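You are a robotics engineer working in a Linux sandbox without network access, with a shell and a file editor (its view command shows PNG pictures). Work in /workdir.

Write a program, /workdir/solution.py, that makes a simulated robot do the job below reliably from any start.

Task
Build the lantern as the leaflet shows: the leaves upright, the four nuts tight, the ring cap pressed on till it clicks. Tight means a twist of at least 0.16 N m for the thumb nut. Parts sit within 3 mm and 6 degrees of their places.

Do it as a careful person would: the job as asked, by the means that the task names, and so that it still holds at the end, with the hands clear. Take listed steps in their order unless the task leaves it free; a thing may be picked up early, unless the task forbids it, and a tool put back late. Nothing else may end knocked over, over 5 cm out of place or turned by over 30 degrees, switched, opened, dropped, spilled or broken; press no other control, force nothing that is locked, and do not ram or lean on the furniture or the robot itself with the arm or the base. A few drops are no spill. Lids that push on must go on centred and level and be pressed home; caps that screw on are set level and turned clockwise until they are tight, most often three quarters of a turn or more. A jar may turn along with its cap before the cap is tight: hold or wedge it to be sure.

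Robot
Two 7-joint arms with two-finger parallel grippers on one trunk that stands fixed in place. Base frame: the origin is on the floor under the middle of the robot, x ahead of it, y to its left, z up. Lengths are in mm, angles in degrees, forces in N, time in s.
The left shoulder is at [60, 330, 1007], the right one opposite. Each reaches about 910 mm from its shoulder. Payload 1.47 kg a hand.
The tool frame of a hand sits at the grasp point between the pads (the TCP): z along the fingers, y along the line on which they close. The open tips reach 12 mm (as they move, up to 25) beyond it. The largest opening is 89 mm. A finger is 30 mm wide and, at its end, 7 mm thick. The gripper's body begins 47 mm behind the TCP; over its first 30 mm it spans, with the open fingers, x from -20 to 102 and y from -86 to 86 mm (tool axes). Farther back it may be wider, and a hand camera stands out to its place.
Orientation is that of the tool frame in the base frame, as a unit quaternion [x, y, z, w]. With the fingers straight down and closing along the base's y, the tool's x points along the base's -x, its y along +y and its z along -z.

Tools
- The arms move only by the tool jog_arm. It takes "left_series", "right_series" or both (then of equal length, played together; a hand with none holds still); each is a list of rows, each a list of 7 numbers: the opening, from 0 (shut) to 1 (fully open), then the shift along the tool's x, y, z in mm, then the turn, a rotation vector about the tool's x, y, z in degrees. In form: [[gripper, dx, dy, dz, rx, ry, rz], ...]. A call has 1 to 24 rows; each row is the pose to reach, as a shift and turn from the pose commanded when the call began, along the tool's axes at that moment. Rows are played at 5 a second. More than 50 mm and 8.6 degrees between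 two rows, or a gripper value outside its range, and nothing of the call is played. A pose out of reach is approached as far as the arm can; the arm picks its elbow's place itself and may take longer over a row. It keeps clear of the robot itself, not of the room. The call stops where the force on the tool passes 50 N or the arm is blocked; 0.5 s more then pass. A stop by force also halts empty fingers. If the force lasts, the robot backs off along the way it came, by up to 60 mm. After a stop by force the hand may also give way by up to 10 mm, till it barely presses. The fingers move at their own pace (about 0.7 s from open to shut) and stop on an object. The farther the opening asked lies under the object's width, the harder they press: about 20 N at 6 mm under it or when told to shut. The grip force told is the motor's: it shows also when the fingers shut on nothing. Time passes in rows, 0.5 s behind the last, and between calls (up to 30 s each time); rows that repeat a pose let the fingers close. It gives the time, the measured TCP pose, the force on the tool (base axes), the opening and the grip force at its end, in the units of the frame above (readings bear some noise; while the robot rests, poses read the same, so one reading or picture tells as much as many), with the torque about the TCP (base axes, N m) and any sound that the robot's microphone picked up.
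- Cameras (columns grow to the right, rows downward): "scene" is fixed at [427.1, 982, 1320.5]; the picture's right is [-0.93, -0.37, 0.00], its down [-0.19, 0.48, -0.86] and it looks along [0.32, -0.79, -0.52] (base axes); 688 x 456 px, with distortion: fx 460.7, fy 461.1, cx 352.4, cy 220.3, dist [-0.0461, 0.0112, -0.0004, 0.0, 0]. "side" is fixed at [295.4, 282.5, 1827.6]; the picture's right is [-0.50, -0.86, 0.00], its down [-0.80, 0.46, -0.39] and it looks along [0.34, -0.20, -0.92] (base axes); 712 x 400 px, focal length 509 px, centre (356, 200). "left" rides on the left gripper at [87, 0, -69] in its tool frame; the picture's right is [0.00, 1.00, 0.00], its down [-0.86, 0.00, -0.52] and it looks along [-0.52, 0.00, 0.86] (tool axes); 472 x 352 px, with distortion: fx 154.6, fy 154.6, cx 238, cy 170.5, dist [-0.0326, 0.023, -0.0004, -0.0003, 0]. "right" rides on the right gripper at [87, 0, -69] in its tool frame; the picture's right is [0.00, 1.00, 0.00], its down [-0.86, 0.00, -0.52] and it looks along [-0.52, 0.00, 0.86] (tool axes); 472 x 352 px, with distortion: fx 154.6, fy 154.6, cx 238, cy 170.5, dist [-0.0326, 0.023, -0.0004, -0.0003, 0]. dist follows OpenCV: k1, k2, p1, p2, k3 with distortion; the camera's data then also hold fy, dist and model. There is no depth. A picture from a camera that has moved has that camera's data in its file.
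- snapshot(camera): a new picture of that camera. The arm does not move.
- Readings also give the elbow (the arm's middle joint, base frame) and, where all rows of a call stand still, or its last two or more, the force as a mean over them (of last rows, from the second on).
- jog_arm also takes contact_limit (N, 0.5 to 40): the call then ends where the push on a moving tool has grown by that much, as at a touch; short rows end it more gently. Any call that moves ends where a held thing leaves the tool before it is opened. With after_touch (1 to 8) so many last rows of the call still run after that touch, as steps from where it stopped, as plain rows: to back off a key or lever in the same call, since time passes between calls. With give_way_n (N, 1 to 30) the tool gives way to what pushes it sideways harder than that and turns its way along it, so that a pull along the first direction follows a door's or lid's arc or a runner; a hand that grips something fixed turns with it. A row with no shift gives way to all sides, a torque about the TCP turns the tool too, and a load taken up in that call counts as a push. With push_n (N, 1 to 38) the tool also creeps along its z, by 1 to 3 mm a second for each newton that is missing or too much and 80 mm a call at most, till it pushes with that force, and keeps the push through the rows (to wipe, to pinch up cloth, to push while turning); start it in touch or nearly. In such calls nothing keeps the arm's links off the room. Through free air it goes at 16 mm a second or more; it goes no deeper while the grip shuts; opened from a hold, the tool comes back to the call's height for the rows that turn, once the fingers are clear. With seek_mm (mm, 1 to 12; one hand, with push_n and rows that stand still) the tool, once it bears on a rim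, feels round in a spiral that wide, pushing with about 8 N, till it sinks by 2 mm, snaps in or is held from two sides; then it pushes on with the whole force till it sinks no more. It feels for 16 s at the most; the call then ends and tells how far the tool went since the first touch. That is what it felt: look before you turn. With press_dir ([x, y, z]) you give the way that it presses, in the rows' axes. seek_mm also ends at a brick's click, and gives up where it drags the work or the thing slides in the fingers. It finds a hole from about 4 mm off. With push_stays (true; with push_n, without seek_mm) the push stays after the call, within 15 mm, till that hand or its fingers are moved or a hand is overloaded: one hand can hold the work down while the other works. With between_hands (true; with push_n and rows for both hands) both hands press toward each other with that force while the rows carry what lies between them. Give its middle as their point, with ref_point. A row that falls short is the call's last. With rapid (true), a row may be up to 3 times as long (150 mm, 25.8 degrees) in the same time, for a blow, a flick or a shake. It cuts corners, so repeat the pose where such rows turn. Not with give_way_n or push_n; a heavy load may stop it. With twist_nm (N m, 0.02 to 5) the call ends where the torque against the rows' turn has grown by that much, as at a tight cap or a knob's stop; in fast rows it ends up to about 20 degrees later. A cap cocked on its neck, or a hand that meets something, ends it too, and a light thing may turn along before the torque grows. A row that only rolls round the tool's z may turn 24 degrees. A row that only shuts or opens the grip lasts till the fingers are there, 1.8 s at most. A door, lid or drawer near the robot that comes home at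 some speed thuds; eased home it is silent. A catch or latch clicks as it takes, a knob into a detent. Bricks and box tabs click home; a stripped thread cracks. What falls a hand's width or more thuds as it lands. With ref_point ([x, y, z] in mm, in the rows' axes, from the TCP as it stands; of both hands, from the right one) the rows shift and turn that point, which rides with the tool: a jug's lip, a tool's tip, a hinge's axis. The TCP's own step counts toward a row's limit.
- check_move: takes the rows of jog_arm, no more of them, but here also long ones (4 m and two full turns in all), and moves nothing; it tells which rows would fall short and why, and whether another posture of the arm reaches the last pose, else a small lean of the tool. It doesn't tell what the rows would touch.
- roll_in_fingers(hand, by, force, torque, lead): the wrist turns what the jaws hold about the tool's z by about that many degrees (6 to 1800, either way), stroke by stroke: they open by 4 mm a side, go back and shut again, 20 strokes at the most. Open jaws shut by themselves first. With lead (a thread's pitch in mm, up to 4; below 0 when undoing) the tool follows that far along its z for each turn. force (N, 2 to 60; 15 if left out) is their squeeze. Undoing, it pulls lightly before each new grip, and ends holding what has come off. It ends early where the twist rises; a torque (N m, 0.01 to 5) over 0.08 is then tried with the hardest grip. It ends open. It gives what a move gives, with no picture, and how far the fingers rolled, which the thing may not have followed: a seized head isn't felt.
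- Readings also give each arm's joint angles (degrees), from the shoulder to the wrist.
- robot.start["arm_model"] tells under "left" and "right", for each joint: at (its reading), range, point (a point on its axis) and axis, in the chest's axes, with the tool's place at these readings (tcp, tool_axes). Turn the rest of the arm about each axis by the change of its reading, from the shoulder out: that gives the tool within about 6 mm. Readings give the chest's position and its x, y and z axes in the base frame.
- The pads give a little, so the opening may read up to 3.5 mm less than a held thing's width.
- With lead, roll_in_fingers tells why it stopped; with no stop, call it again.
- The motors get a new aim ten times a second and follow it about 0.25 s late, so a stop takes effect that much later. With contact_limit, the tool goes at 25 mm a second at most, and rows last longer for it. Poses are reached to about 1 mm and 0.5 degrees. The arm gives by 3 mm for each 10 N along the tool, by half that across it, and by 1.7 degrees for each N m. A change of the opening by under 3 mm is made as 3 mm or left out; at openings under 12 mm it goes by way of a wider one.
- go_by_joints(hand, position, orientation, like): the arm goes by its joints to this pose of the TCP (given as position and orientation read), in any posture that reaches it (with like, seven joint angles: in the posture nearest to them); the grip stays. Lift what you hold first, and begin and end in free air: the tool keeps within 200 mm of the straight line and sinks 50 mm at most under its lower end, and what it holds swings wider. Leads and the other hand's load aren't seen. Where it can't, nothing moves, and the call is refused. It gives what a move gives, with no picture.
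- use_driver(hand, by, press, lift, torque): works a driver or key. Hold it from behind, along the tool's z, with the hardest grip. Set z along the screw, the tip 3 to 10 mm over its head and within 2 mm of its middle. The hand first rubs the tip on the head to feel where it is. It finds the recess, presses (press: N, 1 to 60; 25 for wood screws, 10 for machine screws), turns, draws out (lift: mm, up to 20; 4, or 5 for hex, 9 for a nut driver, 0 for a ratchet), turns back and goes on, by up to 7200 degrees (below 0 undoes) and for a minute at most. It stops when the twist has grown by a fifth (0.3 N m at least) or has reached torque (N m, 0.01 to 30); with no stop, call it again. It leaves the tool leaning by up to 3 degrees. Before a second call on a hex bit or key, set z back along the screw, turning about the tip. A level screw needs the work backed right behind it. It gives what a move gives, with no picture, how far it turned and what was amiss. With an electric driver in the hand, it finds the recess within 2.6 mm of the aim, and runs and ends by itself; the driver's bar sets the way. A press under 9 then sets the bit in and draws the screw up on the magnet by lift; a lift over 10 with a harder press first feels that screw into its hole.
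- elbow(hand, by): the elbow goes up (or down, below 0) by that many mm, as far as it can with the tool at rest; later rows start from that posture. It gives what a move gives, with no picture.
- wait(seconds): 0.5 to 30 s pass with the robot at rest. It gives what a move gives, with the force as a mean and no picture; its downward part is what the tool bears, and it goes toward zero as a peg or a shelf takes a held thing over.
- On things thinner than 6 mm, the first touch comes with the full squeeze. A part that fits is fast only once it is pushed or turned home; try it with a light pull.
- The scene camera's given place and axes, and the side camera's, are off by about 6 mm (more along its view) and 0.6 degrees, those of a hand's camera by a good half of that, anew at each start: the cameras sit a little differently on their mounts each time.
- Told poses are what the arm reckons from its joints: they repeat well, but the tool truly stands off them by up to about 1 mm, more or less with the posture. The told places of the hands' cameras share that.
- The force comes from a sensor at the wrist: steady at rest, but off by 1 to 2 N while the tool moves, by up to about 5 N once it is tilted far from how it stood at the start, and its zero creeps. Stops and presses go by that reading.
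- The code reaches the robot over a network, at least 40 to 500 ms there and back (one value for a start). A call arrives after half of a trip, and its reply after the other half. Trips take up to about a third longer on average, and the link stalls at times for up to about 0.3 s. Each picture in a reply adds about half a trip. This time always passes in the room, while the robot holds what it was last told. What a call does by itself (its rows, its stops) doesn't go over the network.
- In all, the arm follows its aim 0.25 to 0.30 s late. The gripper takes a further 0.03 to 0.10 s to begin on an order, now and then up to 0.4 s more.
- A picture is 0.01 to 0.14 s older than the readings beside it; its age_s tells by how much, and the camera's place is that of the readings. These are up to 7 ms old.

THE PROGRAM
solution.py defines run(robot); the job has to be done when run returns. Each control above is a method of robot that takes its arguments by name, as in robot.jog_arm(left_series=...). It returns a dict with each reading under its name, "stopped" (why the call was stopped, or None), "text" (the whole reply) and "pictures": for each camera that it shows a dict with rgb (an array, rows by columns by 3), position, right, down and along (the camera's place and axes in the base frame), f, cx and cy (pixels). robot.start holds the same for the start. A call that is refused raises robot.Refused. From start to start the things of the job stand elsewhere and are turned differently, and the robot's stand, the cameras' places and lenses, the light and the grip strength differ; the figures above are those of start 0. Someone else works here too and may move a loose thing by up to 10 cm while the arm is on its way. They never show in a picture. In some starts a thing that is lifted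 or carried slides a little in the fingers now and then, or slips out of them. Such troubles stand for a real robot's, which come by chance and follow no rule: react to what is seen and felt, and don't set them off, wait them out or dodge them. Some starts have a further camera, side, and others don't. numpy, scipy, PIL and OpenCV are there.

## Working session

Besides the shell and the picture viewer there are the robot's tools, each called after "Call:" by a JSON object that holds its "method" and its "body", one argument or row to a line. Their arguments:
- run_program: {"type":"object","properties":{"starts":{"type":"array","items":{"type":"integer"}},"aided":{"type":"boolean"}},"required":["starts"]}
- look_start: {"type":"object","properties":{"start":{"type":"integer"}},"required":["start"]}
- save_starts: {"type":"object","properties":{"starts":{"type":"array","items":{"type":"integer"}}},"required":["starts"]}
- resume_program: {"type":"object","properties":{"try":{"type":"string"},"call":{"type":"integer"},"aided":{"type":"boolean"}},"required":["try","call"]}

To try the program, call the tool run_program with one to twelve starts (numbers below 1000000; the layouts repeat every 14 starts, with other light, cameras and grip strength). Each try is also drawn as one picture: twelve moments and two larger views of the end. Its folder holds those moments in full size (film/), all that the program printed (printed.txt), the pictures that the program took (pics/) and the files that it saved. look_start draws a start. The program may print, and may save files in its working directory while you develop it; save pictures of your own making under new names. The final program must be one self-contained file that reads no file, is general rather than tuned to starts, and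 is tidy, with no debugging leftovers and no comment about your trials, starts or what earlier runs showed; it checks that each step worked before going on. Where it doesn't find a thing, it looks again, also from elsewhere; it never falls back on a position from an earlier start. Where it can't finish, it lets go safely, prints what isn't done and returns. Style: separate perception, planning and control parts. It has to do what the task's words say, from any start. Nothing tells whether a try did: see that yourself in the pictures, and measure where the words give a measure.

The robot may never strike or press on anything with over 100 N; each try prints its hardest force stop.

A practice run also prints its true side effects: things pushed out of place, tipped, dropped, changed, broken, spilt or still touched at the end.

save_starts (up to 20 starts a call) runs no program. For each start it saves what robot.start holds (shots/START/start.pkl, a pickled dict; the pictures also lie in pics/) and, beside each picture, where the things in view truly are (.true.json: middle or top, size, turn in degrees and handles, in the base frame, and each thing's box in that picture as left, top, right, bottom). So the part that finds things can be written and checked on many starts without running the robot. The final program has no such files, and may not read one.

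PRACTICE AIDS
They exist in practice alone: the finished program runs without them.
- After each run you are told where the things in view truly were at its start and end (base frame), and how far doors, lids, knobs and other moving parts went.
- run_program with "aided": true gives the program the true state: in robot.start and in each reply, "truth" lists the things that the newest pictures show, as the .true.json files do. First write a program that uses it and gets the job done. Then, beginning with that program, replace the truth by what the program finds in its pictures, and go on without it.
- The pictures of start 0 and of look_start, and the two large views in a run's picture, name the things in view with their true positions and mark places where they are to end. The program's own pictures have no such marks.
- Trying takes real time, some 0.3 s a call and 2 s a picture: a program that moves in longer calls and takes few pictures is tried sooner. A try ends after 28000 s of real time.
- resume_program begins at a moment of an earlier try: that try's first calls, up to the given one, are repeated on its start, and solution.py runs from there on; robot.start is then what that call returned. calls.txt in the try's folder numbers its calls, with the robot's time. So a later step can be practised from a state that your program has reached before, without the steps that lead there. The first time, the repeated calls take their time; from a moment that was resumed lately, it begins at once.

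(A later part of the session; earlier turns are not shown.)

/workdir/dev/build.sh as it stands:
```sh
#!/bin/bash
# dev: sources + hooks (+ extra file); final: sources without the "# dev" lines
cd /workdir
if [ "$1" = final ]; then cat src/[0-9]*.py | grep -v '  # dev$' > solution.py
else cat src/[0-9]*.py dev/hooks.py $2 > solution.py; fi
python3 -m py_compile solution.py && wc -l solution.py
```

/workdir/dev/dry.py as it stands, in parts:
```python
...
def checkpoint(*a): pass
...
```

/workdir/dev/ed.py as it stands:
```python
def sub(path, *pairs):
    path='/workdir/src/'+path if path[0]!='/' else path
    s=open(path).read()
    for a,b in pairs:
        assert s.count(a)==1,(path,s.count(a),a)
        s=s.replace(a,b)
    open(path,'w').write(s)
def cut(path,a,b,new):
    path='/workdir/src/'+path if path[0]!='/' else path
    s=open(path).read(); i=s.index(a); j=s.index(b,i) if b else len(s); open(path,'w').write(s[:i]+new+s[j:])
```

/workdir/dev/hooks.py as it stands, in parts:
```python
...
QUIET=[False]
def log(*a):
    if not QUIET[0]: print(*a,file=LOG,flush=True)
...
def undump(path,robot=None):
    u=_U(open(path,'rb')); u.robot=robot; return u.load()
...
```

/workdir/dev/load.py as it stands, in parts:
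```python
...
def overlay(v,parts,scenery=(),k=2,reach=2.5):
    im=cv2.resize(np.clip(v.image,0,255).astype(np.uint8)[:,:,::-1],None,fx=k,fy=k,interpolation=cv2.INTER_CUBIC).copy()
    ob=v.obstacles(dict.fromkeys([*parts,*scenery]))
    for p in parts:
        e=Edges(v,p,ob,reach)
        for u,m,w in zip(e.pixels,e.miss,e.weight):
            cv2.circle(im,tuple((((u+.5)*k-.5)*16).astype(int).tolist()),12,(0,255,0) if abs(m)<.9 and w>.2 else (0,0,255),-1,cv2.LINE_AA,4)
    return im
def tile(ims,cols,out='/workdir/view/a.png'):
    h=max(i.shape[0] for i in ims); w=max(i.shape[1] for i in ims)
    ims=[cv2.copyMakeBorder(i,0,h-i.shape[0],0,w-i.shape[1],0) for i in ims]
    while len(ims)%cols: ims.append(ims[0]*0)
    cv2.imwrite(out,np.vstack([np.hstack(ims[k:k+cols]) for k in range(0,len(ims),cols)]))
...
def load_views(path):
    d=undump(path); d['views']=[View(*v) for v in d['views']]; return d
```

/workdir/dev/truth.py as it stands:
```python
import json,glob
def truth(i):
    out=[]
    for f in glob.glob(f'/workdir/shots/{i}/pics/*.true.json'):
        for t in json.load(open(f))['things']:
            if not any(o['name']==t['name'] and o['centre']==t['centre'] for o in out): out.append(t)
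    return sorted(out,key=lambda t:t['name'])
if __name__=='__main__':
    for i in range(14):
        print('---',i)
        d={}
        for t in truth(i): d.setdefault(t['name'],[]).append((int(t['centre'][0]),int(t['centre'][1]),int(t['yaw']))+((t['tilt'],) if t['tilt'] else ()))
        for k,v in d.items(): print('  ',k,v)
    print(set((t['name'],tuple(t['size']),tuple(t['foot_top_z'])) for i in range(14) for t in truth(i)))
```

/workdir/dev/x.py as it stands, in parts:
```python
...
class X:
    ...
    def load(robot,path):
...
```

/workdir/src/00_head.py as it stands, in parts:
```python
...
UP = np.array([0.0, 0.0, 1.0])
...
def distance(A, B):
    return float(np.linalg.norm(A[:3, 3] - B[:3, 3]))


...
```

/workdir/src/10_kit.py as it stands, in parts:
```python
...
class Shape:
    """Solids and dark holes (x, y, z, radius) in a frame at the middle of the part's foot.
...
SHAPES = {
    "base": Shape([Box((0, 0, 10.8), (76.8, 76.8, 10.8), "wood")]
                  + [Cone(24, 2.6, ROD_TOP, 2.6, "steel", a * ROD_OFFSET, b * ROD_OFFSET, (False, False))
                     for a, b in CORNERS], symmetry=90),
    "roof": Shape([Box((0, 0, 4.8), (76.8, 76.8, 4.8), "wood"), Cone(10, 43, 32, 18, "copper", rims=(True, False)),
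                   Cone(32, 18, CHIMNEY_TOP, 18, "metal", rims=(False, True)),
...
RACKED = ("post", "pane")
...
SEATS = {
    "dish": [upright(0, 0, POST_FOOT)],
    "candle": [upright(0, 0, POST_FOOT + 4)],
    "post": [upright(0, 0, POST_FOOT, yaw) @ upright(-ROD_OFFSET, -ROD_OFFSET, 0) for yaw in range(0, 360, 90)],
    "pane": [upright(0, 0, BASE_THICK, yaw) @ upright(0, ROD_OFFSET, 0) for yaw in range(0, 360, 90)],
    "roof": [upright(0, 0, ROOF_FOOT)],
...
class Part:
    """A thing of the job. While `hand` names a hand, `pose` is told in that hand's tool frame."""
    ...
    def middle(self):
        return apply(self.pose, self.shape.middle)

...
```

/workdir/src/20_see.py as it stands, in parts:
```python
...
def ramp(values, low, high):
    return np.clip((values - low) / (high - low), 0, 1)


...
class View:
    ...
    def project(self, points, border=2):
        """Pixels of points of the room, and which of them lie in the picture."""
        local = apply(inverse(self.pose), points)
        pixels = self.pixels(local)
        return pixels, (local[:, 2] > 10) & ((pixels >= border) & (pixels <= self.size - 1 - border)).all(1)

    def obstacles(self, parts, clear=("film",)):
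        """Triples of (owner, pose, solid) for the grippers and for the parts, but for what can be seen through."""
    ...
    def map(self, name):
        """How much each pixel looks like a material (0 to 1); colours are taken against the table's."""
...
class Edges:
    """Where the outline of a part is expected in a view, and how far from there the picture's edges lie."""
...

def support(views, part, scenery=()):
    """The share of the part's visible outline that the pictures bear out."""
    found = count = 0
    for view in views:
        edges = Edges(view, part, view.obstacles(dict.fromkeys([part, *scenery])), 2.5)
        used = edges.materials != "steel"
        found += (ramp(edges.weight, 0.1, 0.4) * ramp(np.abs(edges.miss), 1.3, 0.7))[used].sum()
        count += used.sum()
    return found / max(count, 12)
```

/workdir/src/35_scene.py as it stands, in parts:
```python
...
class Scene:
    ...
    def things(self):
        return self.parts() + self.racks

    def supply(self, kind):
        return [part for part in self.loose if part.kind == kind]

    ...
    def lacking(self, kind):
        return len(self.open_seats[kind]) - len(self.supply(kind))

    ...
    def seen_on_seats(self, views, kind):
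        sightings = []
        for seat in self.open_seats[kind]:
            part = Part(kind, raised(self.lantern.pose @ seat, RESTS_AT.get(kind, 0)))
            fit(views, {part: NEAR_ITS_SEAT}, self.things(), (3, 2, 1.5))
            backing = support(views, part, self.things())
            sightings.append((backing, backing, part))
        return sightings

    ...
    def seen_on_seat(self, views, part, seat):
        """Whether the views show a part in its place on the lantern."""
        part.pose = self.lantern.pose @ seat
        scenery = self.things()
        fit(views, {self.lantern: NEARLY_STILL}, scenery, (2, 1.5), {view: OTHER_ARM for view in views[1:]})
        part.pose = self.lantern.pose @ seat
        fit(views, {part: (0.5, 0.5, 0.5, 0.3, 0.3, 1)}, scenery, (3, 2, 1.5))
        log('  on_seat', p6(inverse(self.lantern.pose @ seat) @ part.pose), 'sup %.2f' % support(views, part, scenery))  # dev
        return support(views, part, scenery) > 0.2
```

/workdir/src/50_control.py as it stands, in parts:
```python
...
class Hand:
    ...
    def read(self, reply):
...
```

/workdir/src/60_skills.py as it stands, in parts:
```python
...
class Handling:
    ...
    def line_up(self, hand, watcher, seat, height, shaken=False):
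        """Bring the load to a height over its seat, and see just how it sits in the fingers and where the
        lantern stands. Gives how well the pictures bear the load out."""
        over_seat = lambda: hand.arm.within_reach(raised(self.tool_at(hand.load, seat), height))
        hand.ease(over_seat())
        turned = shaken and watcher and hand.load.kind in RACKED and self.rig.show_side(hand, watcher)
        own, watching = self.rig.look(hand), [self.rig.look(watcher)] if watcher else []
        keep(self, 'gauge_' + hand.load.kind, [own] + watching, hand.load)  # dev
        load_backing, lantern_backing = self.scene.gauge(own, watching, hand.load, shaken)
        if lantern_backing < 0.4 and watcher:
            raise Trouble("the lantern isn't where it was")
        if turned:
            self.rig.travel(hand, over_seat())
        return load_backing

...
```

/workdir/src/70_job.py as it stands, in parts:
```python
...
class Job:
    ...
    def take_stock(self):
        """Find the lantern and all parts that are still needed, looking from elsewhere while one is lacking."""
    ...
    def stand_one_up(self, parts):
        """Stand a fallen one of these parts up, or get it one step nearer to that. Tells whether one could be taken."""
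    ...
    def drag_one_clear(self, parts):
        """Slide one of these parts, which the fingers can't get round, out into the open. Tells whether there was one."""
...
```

View /workdir/runs/021_start25/film.png

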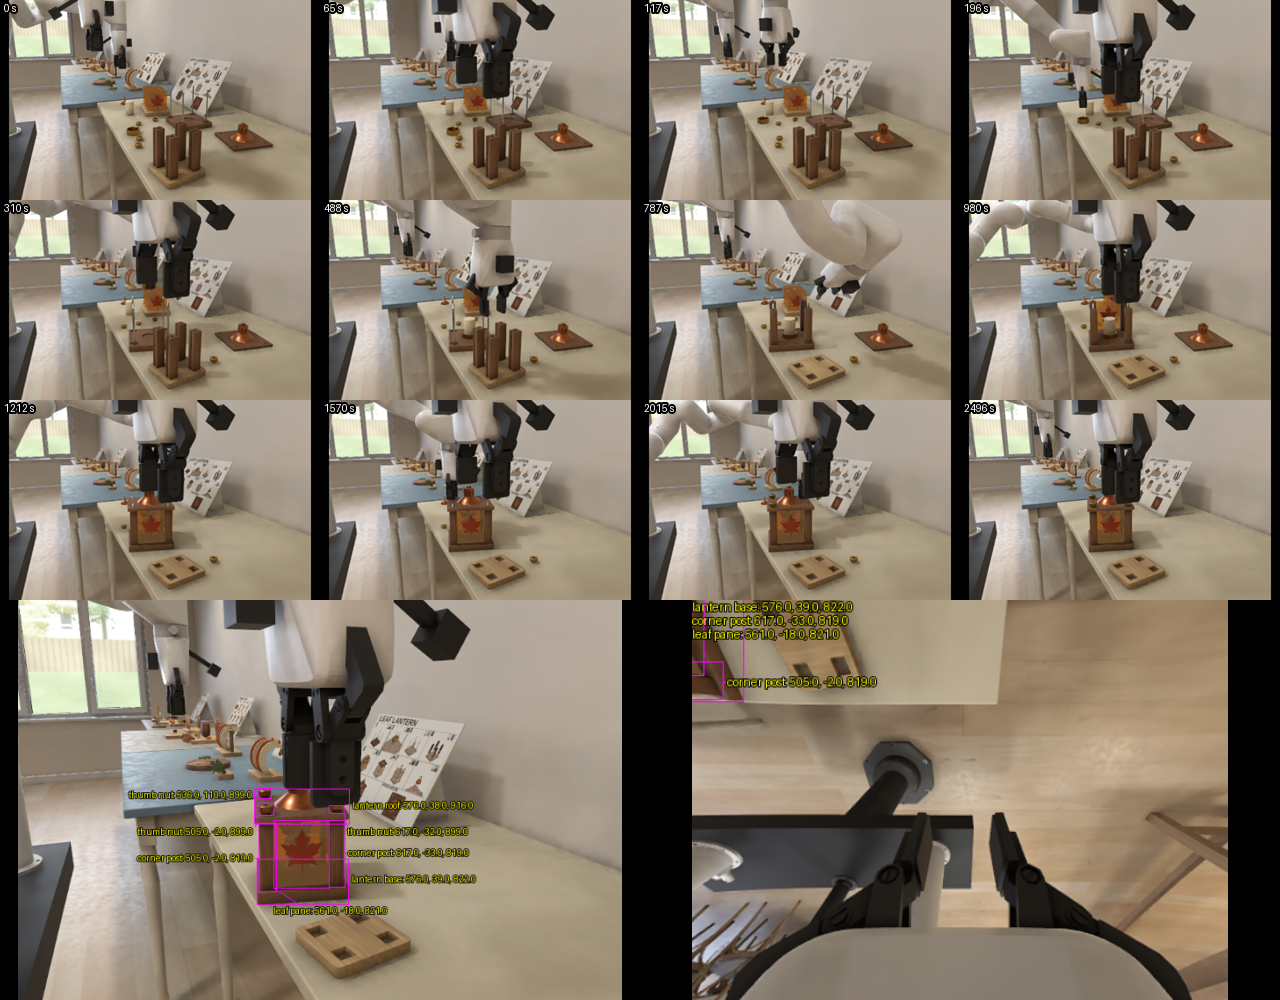

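```bash
cd /workdir && awk '/PICK pane/{n++} n>=3 && /PICK roof/{exit} n>=3' runs/021_start60/log.txt | grep -v -E 'confirm|sighting' | sed 's/stopped in row.*//' | cut -c1-200; echo; awk '/PICK pane/{n++} n==3' runs/021_start14/log.txt | grep -v -E 'confirm|sighting' | sed 's/stopped in row.*//' | cut -c1-200; echo;  awk '/PICK pane/{n++} n==2||n==3' runs/021_start25/log.txt | grep -v -E 'confirm|sighting' | sed 's/stopped in row.*//' | cut -c1-200
```

```text
PICK pane [671.89 348.39] left cost 5 head -11 -> 47 tilt 0 to [530.87  72.98 762.  ]
  off r t 1108.2 [ 421.8 -430.5 1048.9] d [ 1.8 -0.5 -1.1] F [-0.1 -0.6  0.4] M [ 0.09 -0.02  0.01] w 88.8
  off l t 1112.8 [ 671.9  346.6 1050.5] d [0.6  1.62 1.2 ] F [0.6 0.4 0. ] M [-0.07  0.08  0.  ] w 22.0
  v041 pre_pane pane est-true [0.7 0.2 0.5] yaw -0.2 tilt 0 foot 746.0
  shut l t 1126.0 [671.7 347.5 855.7] d [-0.11 -0.18  0.19] F [ 0.5 -0.1  0.4] M [-0.1  0.1  0. ] w 2.8
  weight pane 0.50
  watcher 270 200 facing 47
  off r t 1140.0 [ 530.9 -119.8 1047.8] d [ 0.5   0.07 -2.7 ] F [-0.1  0.4  0.2] M [-0.04  0.01 -0.01] w 88.8
  v042 gauge_pane pane est-true [1.4 0.4 0.3] yaw -0.1 tilt 0 foot 915.0 base est-true [1.1 0.3] yaw -0.2 tilt 0 foot 740.0
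  gauge 0 part [-1.25 -0.75 -0.01 -0.03  0.01  0.01] base [-0.03  0.37 -0.   -0.    0.   -0.05] sup [0.8  0.63] [0.8  0.65 0.51 0.65]
  stopped l t 1155.3 [535.1  66.4 992.1] d [-0.31 -0.64  0.  ] F [0.3 0.7 0.6] M [-0.08  0.04  0.01] w 2.8 
  feel 0.5 [-0.8  0.   2.8]
  v043 gauge_pane pane est-true [0.7 0.5 0. ] yaw -0.1 tilt 0 foot 898.0 base est-true [0.8 0.5] yaw -0.3 tilt 0 foot 740.0
  gauge 1 part [-0.75 -0.76  0.52 -0.02  0.77  0.05] base [-0.18  0.18 -0.   -0.    0.    0.01] sup [0.78 0.63] [0.73 0.74 0.52 0.74]
  stopped l t 1167.1 [530.2  71.8 991. ] d [-0.19 -0.36 -0.08] F [0.8 0.7 0.6] M [-0.1   0.14  0.  ] w 2.8 
  lower h 119.3 push [0.  0.3 3.4] offset [0. 0. 0.]
  stopped l t 1172.3 [532.   71.6 992.4] d [ 0.31 -0.56  0.1 ] F [0.3 0.4 0.6] M [-0.04  0.06  0.01] w 2.8 
  lower h 120.8 push [ 0.  -0.4  3.3] offset [1.3 0.  0. ]
  stopped l t 1177.7 [530.6  73.  991. ] d [-0.44 -0.29 -0.1 ] F [0.5 0.6 0.8] M [-0.1   0.13  0.  ] w 2.8 
  lower h 119.4 push [-0.1  0.3  3.6] offset [0.65 1.13 0.  ]
  stopped l t 1183.0 [529.6  73.1 991.1] d [-0.14 -0.19  0.08] F [0.5 0.7 0.8] M [-0.14  0.11 -0.01] w 2.8 
  lower h 119.5 push [0.  0.6 3.4] offset [-0.65  1.13  0.  ]
  stopped l t 1188.4 [528.7  72.  991. ] d [-0.39 -0.16 -0.12] F [0.9 0.6 1. ] M [-0.11  0.15  0.  ] w 2.8 
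  lower h 119.4 push [0.2 0.7 3.8] offset [-1.3  0.   0. ]
  stopped l t 1193.7 [529.5  70.8 991.1] d [-0.24 -0.24  0.08] F [0.7 0.5 0.8] M [-0.07  0.13  0.  ] w 2.8 
  lower h 119.4 push [0.2 0.6 3.6] offset [-0.65 -1.13  0.  ]
  stopped l t 1198.5 [531.1  70.9 992.2] d [ 0.06 -0.14  0.1 ] F [0.7 0.5 0.5] M [-0.09  0.11  0.  ] w 2.8 
  lower h 120.5 push [0.  0.1 3.5] offset [ 0.65 -1.13  0.  ]
  watcher 270 280 facing 47
  v044 gauge_pane pane est-true [0.9 1.6 0.7] yaw -0.1 tilt 1 foot 897.0 base est-true [0.6 0.5] yaw -0.3 tilt 0 foot 740.0
  gauge 0 part [ 0.04 -0.08  0.03 -0.02 -0.04  0.  ] base [ 0.02 -0.11 -0.   -0.   -0.   -0.05] sup [0.76 0.63] [0.76 0.73 0.73 0.73]
  stopped l t 1212.4 [530.7  71.9 991.1] d [ 0.1  -0.22 -0.06] F [0.6 0.7 1.1] M [-0.14  0.12  0.01] w 2.8 
  lower h 119.6 push [-0.2  0.6  3.4] offset [0. 0. 0.]
  stopped l t 1217.6 [531.7  71.  992.4] d [-0.2  -1.12 -0.1 ] F [0.3 0.3 0.8] M [-0.03  0.04  0.  ] w 2.8 
  lower h 120.9 push [-0.4 -0.1  3.2] offset [1.3 0.  0. ]
  stopped l t 1229.7 [530.8  73.  872.5] d [-0.45 -0.24 -0.08] F [0.5 0.6 0.7] M [ 0.    0.13 -0.04] w 2.8 
  lower h 1.0 push [-1.9  0.7  3.7] offset [0.65 1.13 0.  ]
  v045 done_pane pane est-true [ 0.5  1.2 -0.6] yaw -0.3 tilt 0 foot 762.0 base est-true [0.7 0.4] yaw -0.3 tilt 0 foot 740.0
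  on_seat [ 0.    0.3  -0.08 -0.23  0.01 -0.04] sup 1.00
MOUNTED pane t 1235.2
  off l t 1241.3 [ 417.1  429.4 1048.5] d [-2.9 -0.6 -1.5] F [0.8 0.5 0. ] M [-0.1   0.11  0.  ] w 22.0
== c11 fit_one ('pane',) t 1244.0
PICK pane [643.86 206.3 ] left cost 13 head -11 -> 47 tilt 0 to [614.66  -6.26 762.  ]
  v046 pre_pane pane est-true [-0.3 -0.6  0.4] yaw -0.2 tilt 0 foot 746.0
  shut l t 1267.9 [644.2 206.3 855.4] d [ 0.  -0.1  0.2] F [0.6 0.  0.2] M [-0.1   0.09  0.01] w 2.8
  weight pane 0.70
  watcher 270 200 facing 47
  v047 gauge_pane pane est-true [1.4 0.3 0.2] yaw -0.3 tilt 0 foot 915.0 base est-true [0.4 0.4] yaw -0.2 tilt 0 foot 740.0
  gauge 0 part [-0.82 -0.79  0.04 -0.06  0.03  0.02] base [ 0.19 -0.26 -0.   -0.   -0.    0.01] sup [0.82 0.63] [0.79 0.64 0.64 0.64]
  stopped l t 1296.4 [619.5 -12.3 991.7] d [-0.61 -0.08  0.04] F [0.7 0.6 1. ] M [-0.13  0.1   0.01] w 2.8 
  feel 0.1 [-0.2  0.5  3.6]
  v048 gauge_pane pane est-true [ 1.1  0.5 -0.3] yaw -0.3 tilt 0 foot 898.0 base est-true [0.7 0.4] yaw -0.2 tilt 0 foot 740.0
  gauge 3 part [-0.7  -0.8  -0.09 -0.08  0.93  0.02] base [ 0.26 -0.15 -0.   -0.   -0.    0.03] sup [0.86 0.61] [0.83 0.84 0.81 0.84]
  stopped l t 1308.3 [615.2  -7.3 990.9] d [-0.2  -0.06 -0.1 ] F [0.8 0.3 0.9] M [-0.05  0.15 -0.01] w 2.8 
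  lower h 119.0 push [0.2 0.4 3.3] offset [0. 0. 0.]
  stopped l t 1320.4 [616.1  -6.6 871.8] d [-0.6   0.64  0.1 ] F [0.5 0.5 0.5] M [-0.06  0.04 -0.01] w 2.8 
  lower h -0.0 push [-0.8  0.7  3.3] offset [1.3 0.  0. ]
  v049 done_pane pane est-true [ 0.3  0.8 -0.5] yaw -0.2 tilt 0 foot 762.0 base est-true [1.  0.5] yaw -0.2 tilt 0 foot 740.0
  on_seat [ 0.   -0.03 -0.03  0.02  0.01 -0.12] sup 0.93
MOUNTED pane t 1325.7
  off l t 1333.7 [ 420.4  429.7 1052.8] d [ 0.4 -0.3  2.8] F [0.5 0.3 0.1] M [-0.06  0.06  0.  ] w 22.0
== c12 fit_one ('roof',) t 1336.3

PICK pane [688.69 309.65] left cost 12 head -4 -> 39 tilt 0 to [553.47 172.58 762.  ]
  v043 pre_pane pane est-true [5.1 0.4 0.5] yaw 1.4 tilt 1 foot 746.0
  shut l t 1195.4 [689.2 306.6 855.6] d [0.1 0.1 0.1] F [ 0.9  0.6 -0.4] M [-0.02  0.09  0.07] w 2.9
  weight pane 0.40
  watcher 285 200 facing 39
  v044 gauge_pane pane est-true [4.3 1.6 6.9] yaw 0.3 tilt 2 foot 908.0 base est-true [ 1.  -0.5] yaw -0.0 tilt 0 foot 740.0
  gauge 0 part [ 2.8  -0.45 -0.   -0.08 -0.01  0.02] base [-0.14  0.02  0.   -0.    0.    0.07] sup [0.54 0.64] [0.51 0.38 0.35 0.13]
  stopped l t 1221.8 [561.  167.6 999.2] d [ 0.85 -0.84 -0.13] F [ 0.3  0.5 -0.1] M [-0.09  0.04  0.  ] w 2.9 
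  feel 7.7 [0.2 0.4 3.3]
  v045 gauge_pane pane est-true [ 4.3  2.  -1.5] yaw 0.3 tilt 2 foot 898.0 base est-true [ 0.8 -0.6] yaw 0.0 tilt 0 foot 740.0
  gauge 1 part [ 5.11 -0.76  1.01 -0.02  1.46  0.03] base [-0.15 -0.36  0.   -0.    0.    0.08] sup [0.8  0.65] [0.68 0.75 0.75 0.42]
  stopped l t 1235.3 [557.3 175.4 947. ] d [-0.46  0.75 -0.05] F [-0.5  1.5 -0.5] M [-0.02  0.14 -0.02] w 2.9 
  lower h 66.9 push [-0.1  2.4  1. ] offset [0. 0. 0.]
  stopped l t 1241.2 [557.5 175.5 909.8] d [-0.24  0.35  0.04] F [-0.2  0.9 -0.7] M [ 0.03  0.12 -0.03] w 2.9 
  lower h 29.7 push [0.4 1.6 1.2] offset [-0.02  0.5   0.  ]
  stopped l t 1247.7 [557.6 175.9 877.9] d [-0.26  0.26 -0.1 ] F [0.  0.8 0.3] M [ 0.    0.13 -0.02] w 2.9 
  lower h -0.2 push [-1.1  0.3  4.3] offset [0.1  0.98 0.  ]
  v046 done_pane pane est-true [ 0.3  0.  -0.6] yaw 0.1 tilt 0 foot 762.0 base est-true [ 0.9 -1. ] yaw 0.1 tilt 0 foot 740.0
  on_seat [-0.   -0.12 -0.26  0.09  0.02 -0.23] sup 0.91
MOUNTED pane t 1252.8
== c12 fit_one ('pane',) t 1260.4

PICK pane [744.5  424.96] left cost 15 head -11 -> -15 tilt 6 to [593.63  93.86 762.  ]
  v037 pre_pane pane est-true [1.3 0.9 0.4] yaw 0.3 tilt 1 foot 746.0
  shut l t 909.5 [743.2 422.4 856.6] d [-0.3 -0.5  0.1] F [0.2 1.1 0.2] M [ 0.12 -0.07 -0.06] w 2.8
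  weight pane 0.00
  watcher 270 200 facing -15
  v038 gauge_pane pane est-true [ 0.1 -1.5  4.7] yaw -0.2 tilt 0 foot 911.0 base est-true [ 1.4 -1.1] yaw -0.2 tilt 0 foot 740.0
  gauge 1 part [ 0.14 -1.32 -4.13  0.    0.21  0.14] base [-0.18  0.64  0.   -0.   -0.    0.  ] sup [0.86 0.7 ] [0.68 0.7  0.31 0.38]
  stopped l t 935.7 [590.7  86.9 997.7] d [-0.12  0.23  0.1 ] F [ 0.1 -0.3  0.7] M [ 0.08 -0.02  0.  ] w 2.8 
  feel 0.5 [ 0.4 -0.1  3.6]
  v039 gauge_pane pane est-true [ 0.6 -1.4  3.5] yaw -0.3 tilt 0 foot 894.0 base est-true [ 1.4 -0.4] yaw -0.2 tilt 0 foot 740.0
  gauge 1 part [ 0.19 -1.31 -3.82  0.02  0.18  0.13] base [-0.04  0.02  0.   -0.   -0.   -0.  ] sup [0.88 0.7 ] [0.68 0.85 0.47 0.84]
  stopped l t 951.6 [592.7  93.8 877.8] d [0.03 0.35 0.06] F [ 0.1 -0.4  0.2] M [ 0.11 -0.03  0.01] w 2.8 
  lower h 0.0 push [-0.9 -0.1  3.4] offset [0. 0. 0.]
  v040 done_pane pane est-true [ 0.6  0.6 -0.6] yaw -0.2 tilt 0 foot 762.0 base est-true [ 1.4 -0.4] yaw -0.2 tilt 0 foot 740.0
  on_seat [ 0.    0.17  0.02 -0.13  0.02  0.21] sup 0.97
MOUNTED pane t 956.0
== c10 fit_one ('pane',) t 963.4
PICK pane [735.01 378.21] left cost 8 head -11 -> -15 tilt 6 to [563.22 -17.35 762.  ]
  v041 pre_pane pane est-true [0.1 0.  0.4] yaw 0.2 tilt 0 foot 746.0
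  shut l t 986.4 [734.5 376.9 857. ] d [-0.1  0.1 -0.1] F [-0.3  0.2  0.3] M [ 0.05 -0.07  0.16] w 3.1
  weight pane 0.70
  watcher 270 200 facing -15
  v042 gauge_pane pane est-true [-0.5 -1.  -0.6] yaw -0.1 tilt 0 foot 916.0 base est-true [ 1.5 -0.4] yaw -0.3 tilt 0 foot 740.0
  gauge 0 part [-0.52 -1.36 -0.05  0.    0.01  0.13] base [-0.37 -0.41  0.    0.    0.   -0.  ] sup [0.87 0.6 ] [0.86 0.7  0.4  0.48]
  stopped l t 1014.7 [560.  -25.5 992.9] d [ 0.72 -0.14  0.  ] F [-0.1  0.   0.2] M [ 0.05 -0.02  0.  ] w 2.8 
  feel -0.1 [1.  0.  3.5]
  v043 gauge_pane pane est-true [-0.1 -0.8  0.1] yaw -0.1 tilt 0 foot 898.0 base est-true [ 1.  -0.7] yaw -0.3 tilt 0 foot 740.0
  gauge 0 part [-0.3  -1.34 -0.    0.02  0.01  0.12] base [ 0.26  0.02 -0.   -0.   -0.   -0.05] sup [0.75 0.63] [0.75 0.73 0.42 0.5 ]
  stopped l t 1024.6 [561.1 -19.2 992.9] d [-0.45 -0.51 -0.1 ] F [ 0.1 -0.2  0.7] M [0.09 0.01 0.  ] w 2.8 
  lower h 119.9 push [0.2 0.2 2.8] offset [0. 0. 0.]
  stopped l t 1029.3 [563.3 -18.7 992.5] d [ 0.45 -0.01  0.06] F [-0.1 -0.1  0.6] M [ 0.04 -0.07  0.  ] w 2.8 
  lower h 119.5 push [-0.4  0.2  2.5] offset [1.3 0.  0. ]
  stopped l t 1040.4 [562.1 -17.6 873.3] d [-0.1  -0.03 -0.1 ] F [ 0.1 -0.1  0.7] M [0.08 0.02 0.  ] w 2.8 
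  lower h 0.2 push [0.5 0.4 3. ] offset [0.65 1.13 0.  ]
  v044 done_pane pane est-true [-0.   0.3 -0.5] yaw -0.3 tilt 0 foot 762.0 base est-true [ 1.3 -0.8] yaw -0.3 tilt 0 foot 740.0
  on_seat [-0.    0.04 -0.09 -0.03 -0.02  0.04] sup 0.87
MOUNTED pane t 1045.0
== c11 fit_one ('pane',) t 1053.8
```

```bash
cd /workdir && for k in dish candle post pane roof; do echo -n "$k: "; cat runs/018_*/log.txt runs/021_*/log.txt | grep -A1 "done_$k" | grep on_seat | awk '{print $NF}' | sort -n | tr '\n' ' '; echo; done; cat > dev/t_seat.py <<'E'
exec(open('/workdir/dev/load.py').read())
ims=[]
for f in sys.argv[1:]:
    run,n=f.split(':'); d=load_views(glob.glob(f'/workdir/runs/{run}/v{int(n):03d}_*.pkl')[0]); sc,p,seat=d['scene'],d['part'],d['seat']
    sc.seen_on_seat(d['views'],p,seat)
    for v in d['views']:
        im=overlay(v,[p],sc.things(),3); c=(v.project(p.middle[None])[0][0]*3).astype(int); im=cv2.copyMakeBorder(im,200,200,200,200,0)
        ims.append(im[c[1]:c[1]+400,c[0]+50:c[0]+350]); print(f,'%.2f'%support([v],p,sc.things()))
tile(ims,6)
E
python3 dev/t_seat.py 021_start14:34 021_start25:28 021_start60:28
```

```text
dish: 0.67 0.69 0.70 0.73 0.75 0.77 0.80 0.84 0.85 0.86 0.86 
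candle: 0.75 0.83 0.84 0.85 0.85 0.86 0.87 0.88 0.89 0.92 0.93 
post: 0.22 0.22 0.23 0.23 0.27 0.27 0.32 0.35 0.36 0.36 0.42 0.43 0.44 0.46 0.47 0.48 0.48 0.48 0.50 0.52 0.53 0.55 0.55 0.57 0.58 0.62 0.65 0.65 0.75 0.75 0.77 0.77 0.78 0.79 0.79 0.81 0.84 0.84 0.86 0.86 0.87 0.88 
pane: 0.74 0.74 0.79 0.83 0.86 0.86 0.87 0.87 0.88 0.88 0.90 0.91 0.92 0.92 0.92 0.93 0.93 0.94 0.94 0.94 0.94 0.94 0.95 0.97 0.97 0.98 0.98 0.99 1.00 1.00 1.00 1.00 
roof: 0.64 0.66 0.69 0.73 0.74 0.74 0.75 0.82 
  on_seat [ 0.18 -0.18  0.01  0.12  0.12  0.07] sup 0.27
021_start14:34 0.29
021_start14:34 0.24
  on_seat [ 0.05 -0.35 -0.01  0.19  0.03  0.24] sup 0.23
021_start25:28 0.33
021_start25:28 0.10
  on_seat [ 0.06 -0.09  0.01  0.06  0.04  0.06] sup 0.22
021_start60:28 0.26
021_start60:28 0.17
```

View /workdir/view/a.png

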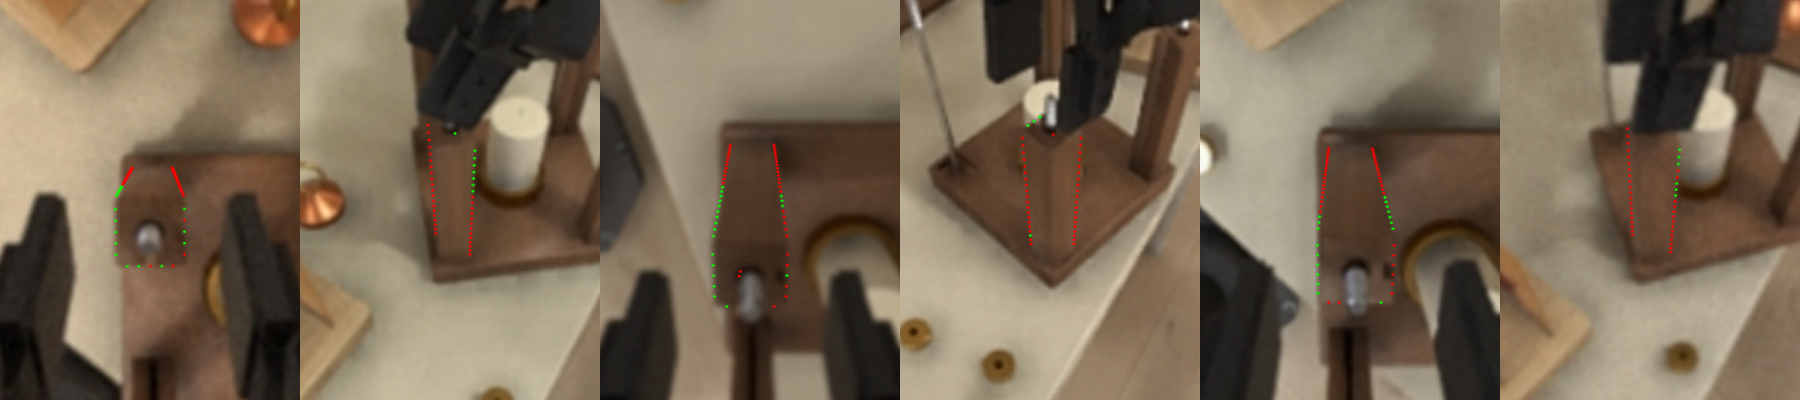

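```bash
cd /workdir && python3 - <<'E'
exec(open('dev/ed.py').read())
cut('20_see.py','def support(',None,'''def support(views, part, scenery=(), before_wood=False):
    """The share of the part's visible outline that the pictures bear out. If it stands `before_wood`,
    an edge that doesn't show between wood and wood counts little against it."""
    found = count = 0
    for view in views:
        edges = Edges(view, part, view.obstacles(dict.fromkeys([part, *scenery])), 2.5)
        used, borne = edges.materials != "steel", ramp(edges.weight, 0.1, 0.4) * ramp(np.abs(edges.miss), 1.3, 0.7)
        wood = np.min([view.read(view.map("wood"), edges.pixels + k * edges.across) for k in (-2, 2)], 0)
        found += borne[used].sum()
        count += (1 - 0.8 * before_wood * wood * (1 - borne))[used].sum()
    return found / max(count, 12)
''')
sub('35_scene.py',("            backing = support(views, part, self.things())\n","            backing = support(views, part, self.things(), kind == \"post\")\n"),
("""'sup %.2f' % support(views, part, scenery))  # dev
        return support(views, part, scenery) > 0.2""","""'sup %.2f' % support(views, part, scenery, part.kind == 'post'))  # dev
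        return support(views, part, scenery, part.kind == "post") > 0.25"""))
sub('60_skills.py',("turned = shaken and watcher and hand.load.kind in RACKED","turned = watcher and hand.load.kind in RACKED"))
E
cat > dev/t_seat2.py <<'E'
exec(open('/workdir/dev/load.py').read())
QUIET[0]=True
def fix(sc):
    for p in sc.things():
        if not hasattr(p.shape,'middle'): p.shape.middle=np.zeros(3)
pres,absn=[],[]
for f in sorted(glob.glob('/workdir/runs/0[12][81]_*/v*_done_post.pkl')):
    d=load_views(f); sc,p,seat=d['scene'],d['part'],d['seat']; fix(sc); sc.seen_on_seat(d['views'],p,seat)
    pres.append(support(d['views'],p,sc.things(),True))
    for s in sc.open_seats['post']:
        if distance(s,seat)>1:
            q=Part('post',np.eye(4)); sc.seen_on_seat(d['views'],q,s); absn.append(support(d['views'],q,sc.things(),True))
print(np.sort(pres)); print(np.sort(absn))
for f in sorted(glob.glob('/workdir/runs/018_start[16][40]/v*_stock.pkl')):
    d=load_views(f); sc=d['scene']; fix(sc); n=len(sc.open_seats['post'])
    if 0<n<4:
        op=[any(distance(s,o)<1 for o in sc.open_seats['post']) for s in SEATS['post']]; sc.open_seats['post']=SEATS['post']
        sc.lantern.shape=Shape([s for s in sc.lantern.shape.solids if not(isinstance(s,Box) and s.half[2]>50)])
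        print(f[-25:],[(o,round(float(b),2)) for o,(b,_,_) in zip(op,sc.seen_on_seats(d['views'],'post'))])
E
python3 dev/t_seat2.py 2>&1 | head -24
```

```text
[0.41 0.43 0.45 0.47 0.49 0.52 0.52 0.58 0.59 0.6  0.62 0.65 0.66 0.67 0.67 0.7  0.7  0.71 0.71 0.74 0.75 0.75 0.75 0.75 0.77 0.78 0.81 0.81 0.83 0.84 0.87 0.87 0.87 0.88 0.89 0.9  0.91 0.91 0.91
 0.92 0.94 0.94]
[0.   0.   0.01 0.01 0.02 0.02 0.02 0.02 0.02 0.02 0.02 0.02 0.02 0.03 0.03 0.04 0.04 0.04 0.04 0.04 0.04 0.04 0.04 0.05 0.05 0.05 0.05 0.05 0.06 0.06 0.06 0.06 0.06 0.06 0.06 0.07 0.07 0.07 0.07
 0.08 0.08 0.08 0.08 0.08 0.09 0.09 0.09 0.09 0.1  0.1  0.1  0.11 0.11 0.13 0.14 0.14 0.15 0.15 0.15 0.16 0.16 0.17 0.17 0.18 0.18 0.18]
18_start14/v022_stock.pkl [(False, 0.76), (True, 0.09), (True, 0.11), (False, 0.89)]
18_start14/v026_stock.pkl [(False, 0.77), (False, 0.82), (True, 0.12), (False, 0.89)]
18_start14/v027_stock.pkl [(False, 0.76), (False, 0.83), (True, 0.13), (False, 0.89)]
18_start14/v028_stock.pkl [(False, 0.79), (False, 0.83), (True, 0.1), (False, 0.88)]
18_start14/v029_stock.pkl [(False, 0.75), (False, 0.83), (True, 0.13), (False, 0.88)]
18_start14/v030_stock.pkl [(False, 0.78), (False, 0.84), (True, 0.11), (False, 0.9)]
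18_start60/v023_stock.pkl [(False, 0.81), (True, 0.07), (True, 0.1), (False, 0.88)]
18_start60/v027_stock.pkl [(False, 0.82), (True, 0.07), (False, 0.86), (False, 0.88)]
18_start60/v028_stock.pkl [(False, 0.81), (True, 0.06), (False, 0.84), (False, 0.88)]
18_start60/v029_stock.pkl [(False, 0.83), (True, 0.07), (False, 0.86), (False, 0.89)]
18_start60/v030_stock.pkl [(False, 0.81), (True, 0.07), (False, 0.85), (False, 0.89)]
18_start60/v031_stock.pkl [(False, 0.82), (True, 0.07), (False, 0.85), (False, 0.88)]
```

```bash
cd /workdir && cat > dev/e_right.py <<'E'

import glob
def old_job(robot):
    for f in glob.glob('/workdir/runs/019_start*/log.txt'):
        last=[l for l in open(f) if l.startswith('== c01')]
        if last and abs(float(last[0].split()[-1])-robot.start['t'])<0.06:
            job=undump(f.replace('log.txt','c01.pkl'),robot); log('RESUMED',f)
            for p in job.scene.things(): p.shape=SHAPES[p.kind]
            if int(f[-10:-8]) in (71,76,81): job.scene.open_seats['cap']=[]; job.scene.loose=[p for p in job.scene.loose if p.kind!='cap']
            return job
def run(robot):
    try:
        job=old_job(robot); sc=job.scene
        job.take_stock()
        for kind in SEATS:
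            if sc.lacking(kind): log('GIVE UP ON',kind); sc.open_seats[kind]=sc.open_seats[kind][sc.lacking(kind):]
        for kind in ('candle','cap','post','nut'):
            for _ in range(4):
                fallen=[p for p in sc.supply(kind) if p.fallen]
                if not fallen: break
                try:
                    if not job.stand_one_up(fallen) and not job.drag_one_clear(fallen): log('NO PLAN',kind); break
                except Trouble as e: log('TROUBLE',e)
                job.take_stock()
        job.survey=[]; checkpoint(job,'righted',())
    except Exception: log(traceback.format_exc()); raise
E
dev/build.sh dev dev/e_right.py
```

```text
2697 solution.py
```

Call:
{"method": "resume_program", "body": {
  "try": "019_start81",
  "call": 147,
  "aided": true
}}

```text
start 81: the program ran to its end; ended at 1519 s after 362 calls; force stops 0; side effects: ln cap on the floor; picture: runs/022_start81/film.png
truly, at the start (base frame, mm): lantern base middle [799.0, 147.0, 822.0], turned 0.0 degrees; candle dish middle [543.0, 138.0, 750.0], turned 79.0 degrees; lantern candle middle [599.0, 386.0, 778.0], turned -65.0 degrees; corner post middle [530.0, -160.0, 808.0], turned 98.0 degrees; leaf pane middle [752.0, 470.0, 805.0], turned -11.0 degrees; corner post middle [540.0, -225.0, 808.0], turned 98.0 degrees; leaf pane middle [744.0, 423.0, 805.0], turned -11.0 degrees; corner post middle [604.0, -149.0, 808.0], turned 98.0 degrees; leaf pane middle [735.0, 376.0, 805.0], turned -11.0 degrees; corner post middle [613.0, -215.0, 808.0], turned 98.0 degrees; leaf pane middle [726.0, 329.0, 805.0], turned -11.0 degrees; lantern roof middle [897.0, -91.0, 774.0], turned 170.0 degrees; ring cap middle [629.0, 602.0, 767.0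], turned 88.0 degrees; thumb nut middle [679.0, 242.0, 748.0], turned 92.0 degrees; thumb nut middle [546.0, 65.0, 748.0], turned 166.0 degrees; thumb nut middle [592.0, 220.0, 748.0], turned -64.0 degrees
truly, at the end (base frame, mm): lantern base middle [799.0, 147.0, 822.0], turned 0.0 degrees; candle dish middle [543.0, 138.0, 750.0], turned 79.0 degrees; lantern candle middle [575.0, 315.0, 778.0], turned -84.0 degrees; corner post middle [530.0, -160.0, 808.0], turned 98.0 degrees; leaf pane middle [752.0, 470.0, 805.0], turned -11.0 degrees; corner post middle [540.0, -225.0, 808.0], turned 98.0 degrees; leaf pane middle [744.0, 426.0, 805.0], turned -11.0 degrees; corner post middle [632.0, 47.0, 802.0], turned 120.0 degrees; leaf pane middle [739.0, 401.0, 813.0], turned -11.0 degrees; corner post middle [613.0, -215.0, 808.0], turned 98.0 degrees; leaf pane middle [726.0, 331.0, 805.0], turned -11.0 degrees; lantern roof middle [897.0, -91.0, 774.0], turned 170.0 degrees; ring cap middle [430.0, 440.0, 27.0], turned 41.0 degrees; thumb nut middle [679.0, 242.0, 748.0], turned 92.0 degrees; thumb nut middle [546.0, 64.0, 748.0], turned 161.0 degrees; thumb nut middle [551.0, 457.0, 748.0], turned -130.0 degrees
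```

Call:
{"method": "resume_program", "body": {
  "try": "019_start77",
  "call": 141,
  "aided": true
}}

```text
start 77: the program ran to its end; ended at 1298 s after 287 calls; force stops 0; side effects: none; picture: runs/023_start77/film.png
truly, at the start (base frame, mm): lantern base middle [596.0, -64.0, 822.0], turned 166.0 degrees; candle dish middle [735.0, 649.0, 750.0], turned 121.0 degrees; lantern candle middle [767.0, 238.0, 778.0], turned 160.0 degrees; corner post middle [655.0, -219.0, 808.0], turned 58.0 degrees; leaf pane middle [680.0, 511.0, 805.0], turned 0.0 degrees; corner post middle [620.0, -275.0, 808.0], turned 58.0 degrees; leaf pane middle [680.0, 463.0, 805.0], turned 0.0 degrees; corner post middle [718.0, -258.0, 808.0], turned 58.0 degrees; leaf pane middle [680.0, 415.0, 805.0], turned 0.0 degrees; corner post middle [683.0, -315.0, 808.0], turned 58.0 degrees; leaf pane middle [680.0, 367.0, 805.0], turned 0.0 degrees; lantern roof middle [843.0, -37.0, 774.0], turned -55.0 degrees; ring cap middle [537.0, 398.0, 767.0], turned 50.0 degrees; thumb nut middle [592.0, 90.0, 748.0], turned 27.0 degrees; thumb nut middle [705.0, 240.0, 748.0], turned 62.0 degrees; thumb nut middle [549.0, 320.0, 748.0], turned 6.0 degrees
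truly, at the end (base frame, mm): lantern base middle [596.0, -64.0, 822.0], turned 166.0 degrees; candle dish middle [735.0, 649.0, 750.0], turned 121.0 degrees; lantern candle middle [540.0, 210.0, 778.0], turned -57.0 degrees; corner post middle [655.0, -219.0, 808.0], turned 58.0 degrees; leaf pane middle [680.0, 511.0, 805.0], turned 0.0 degrees; corner post middle [620.0, -275.0, 808.0], turned 58.0 degrees; leaf pane middle [680.0, 463.0, 805.0], turned 0.0 degrees; corner post middle [538.0, -362.0, 802.0], turned 90.0 degrees; leaf pane middle [680.0, 415.0, 805.0], turned 0.0 degrees; corner post middle [683.0, -315.0, 808.0], turned 58.0 degrees; leaf pane middle [680.0, 367.0, 805.0], turned 0.0 degrees; lantern roof middle [843.0, -37.0, 774.0], turned -55.0 degrees; ring cap middle [537.0, 398.0, 767.0], turned 46.0 degrees; thumb nut middle [505.0, 48.0, 748.0], turned 34.0 degrees; thumb nut middle [705.0, 240.0, 748.0], turned 62.0 degrees; thumb nut middle [549.0, 320.0, 748.0], turned 6.0 degrees
```

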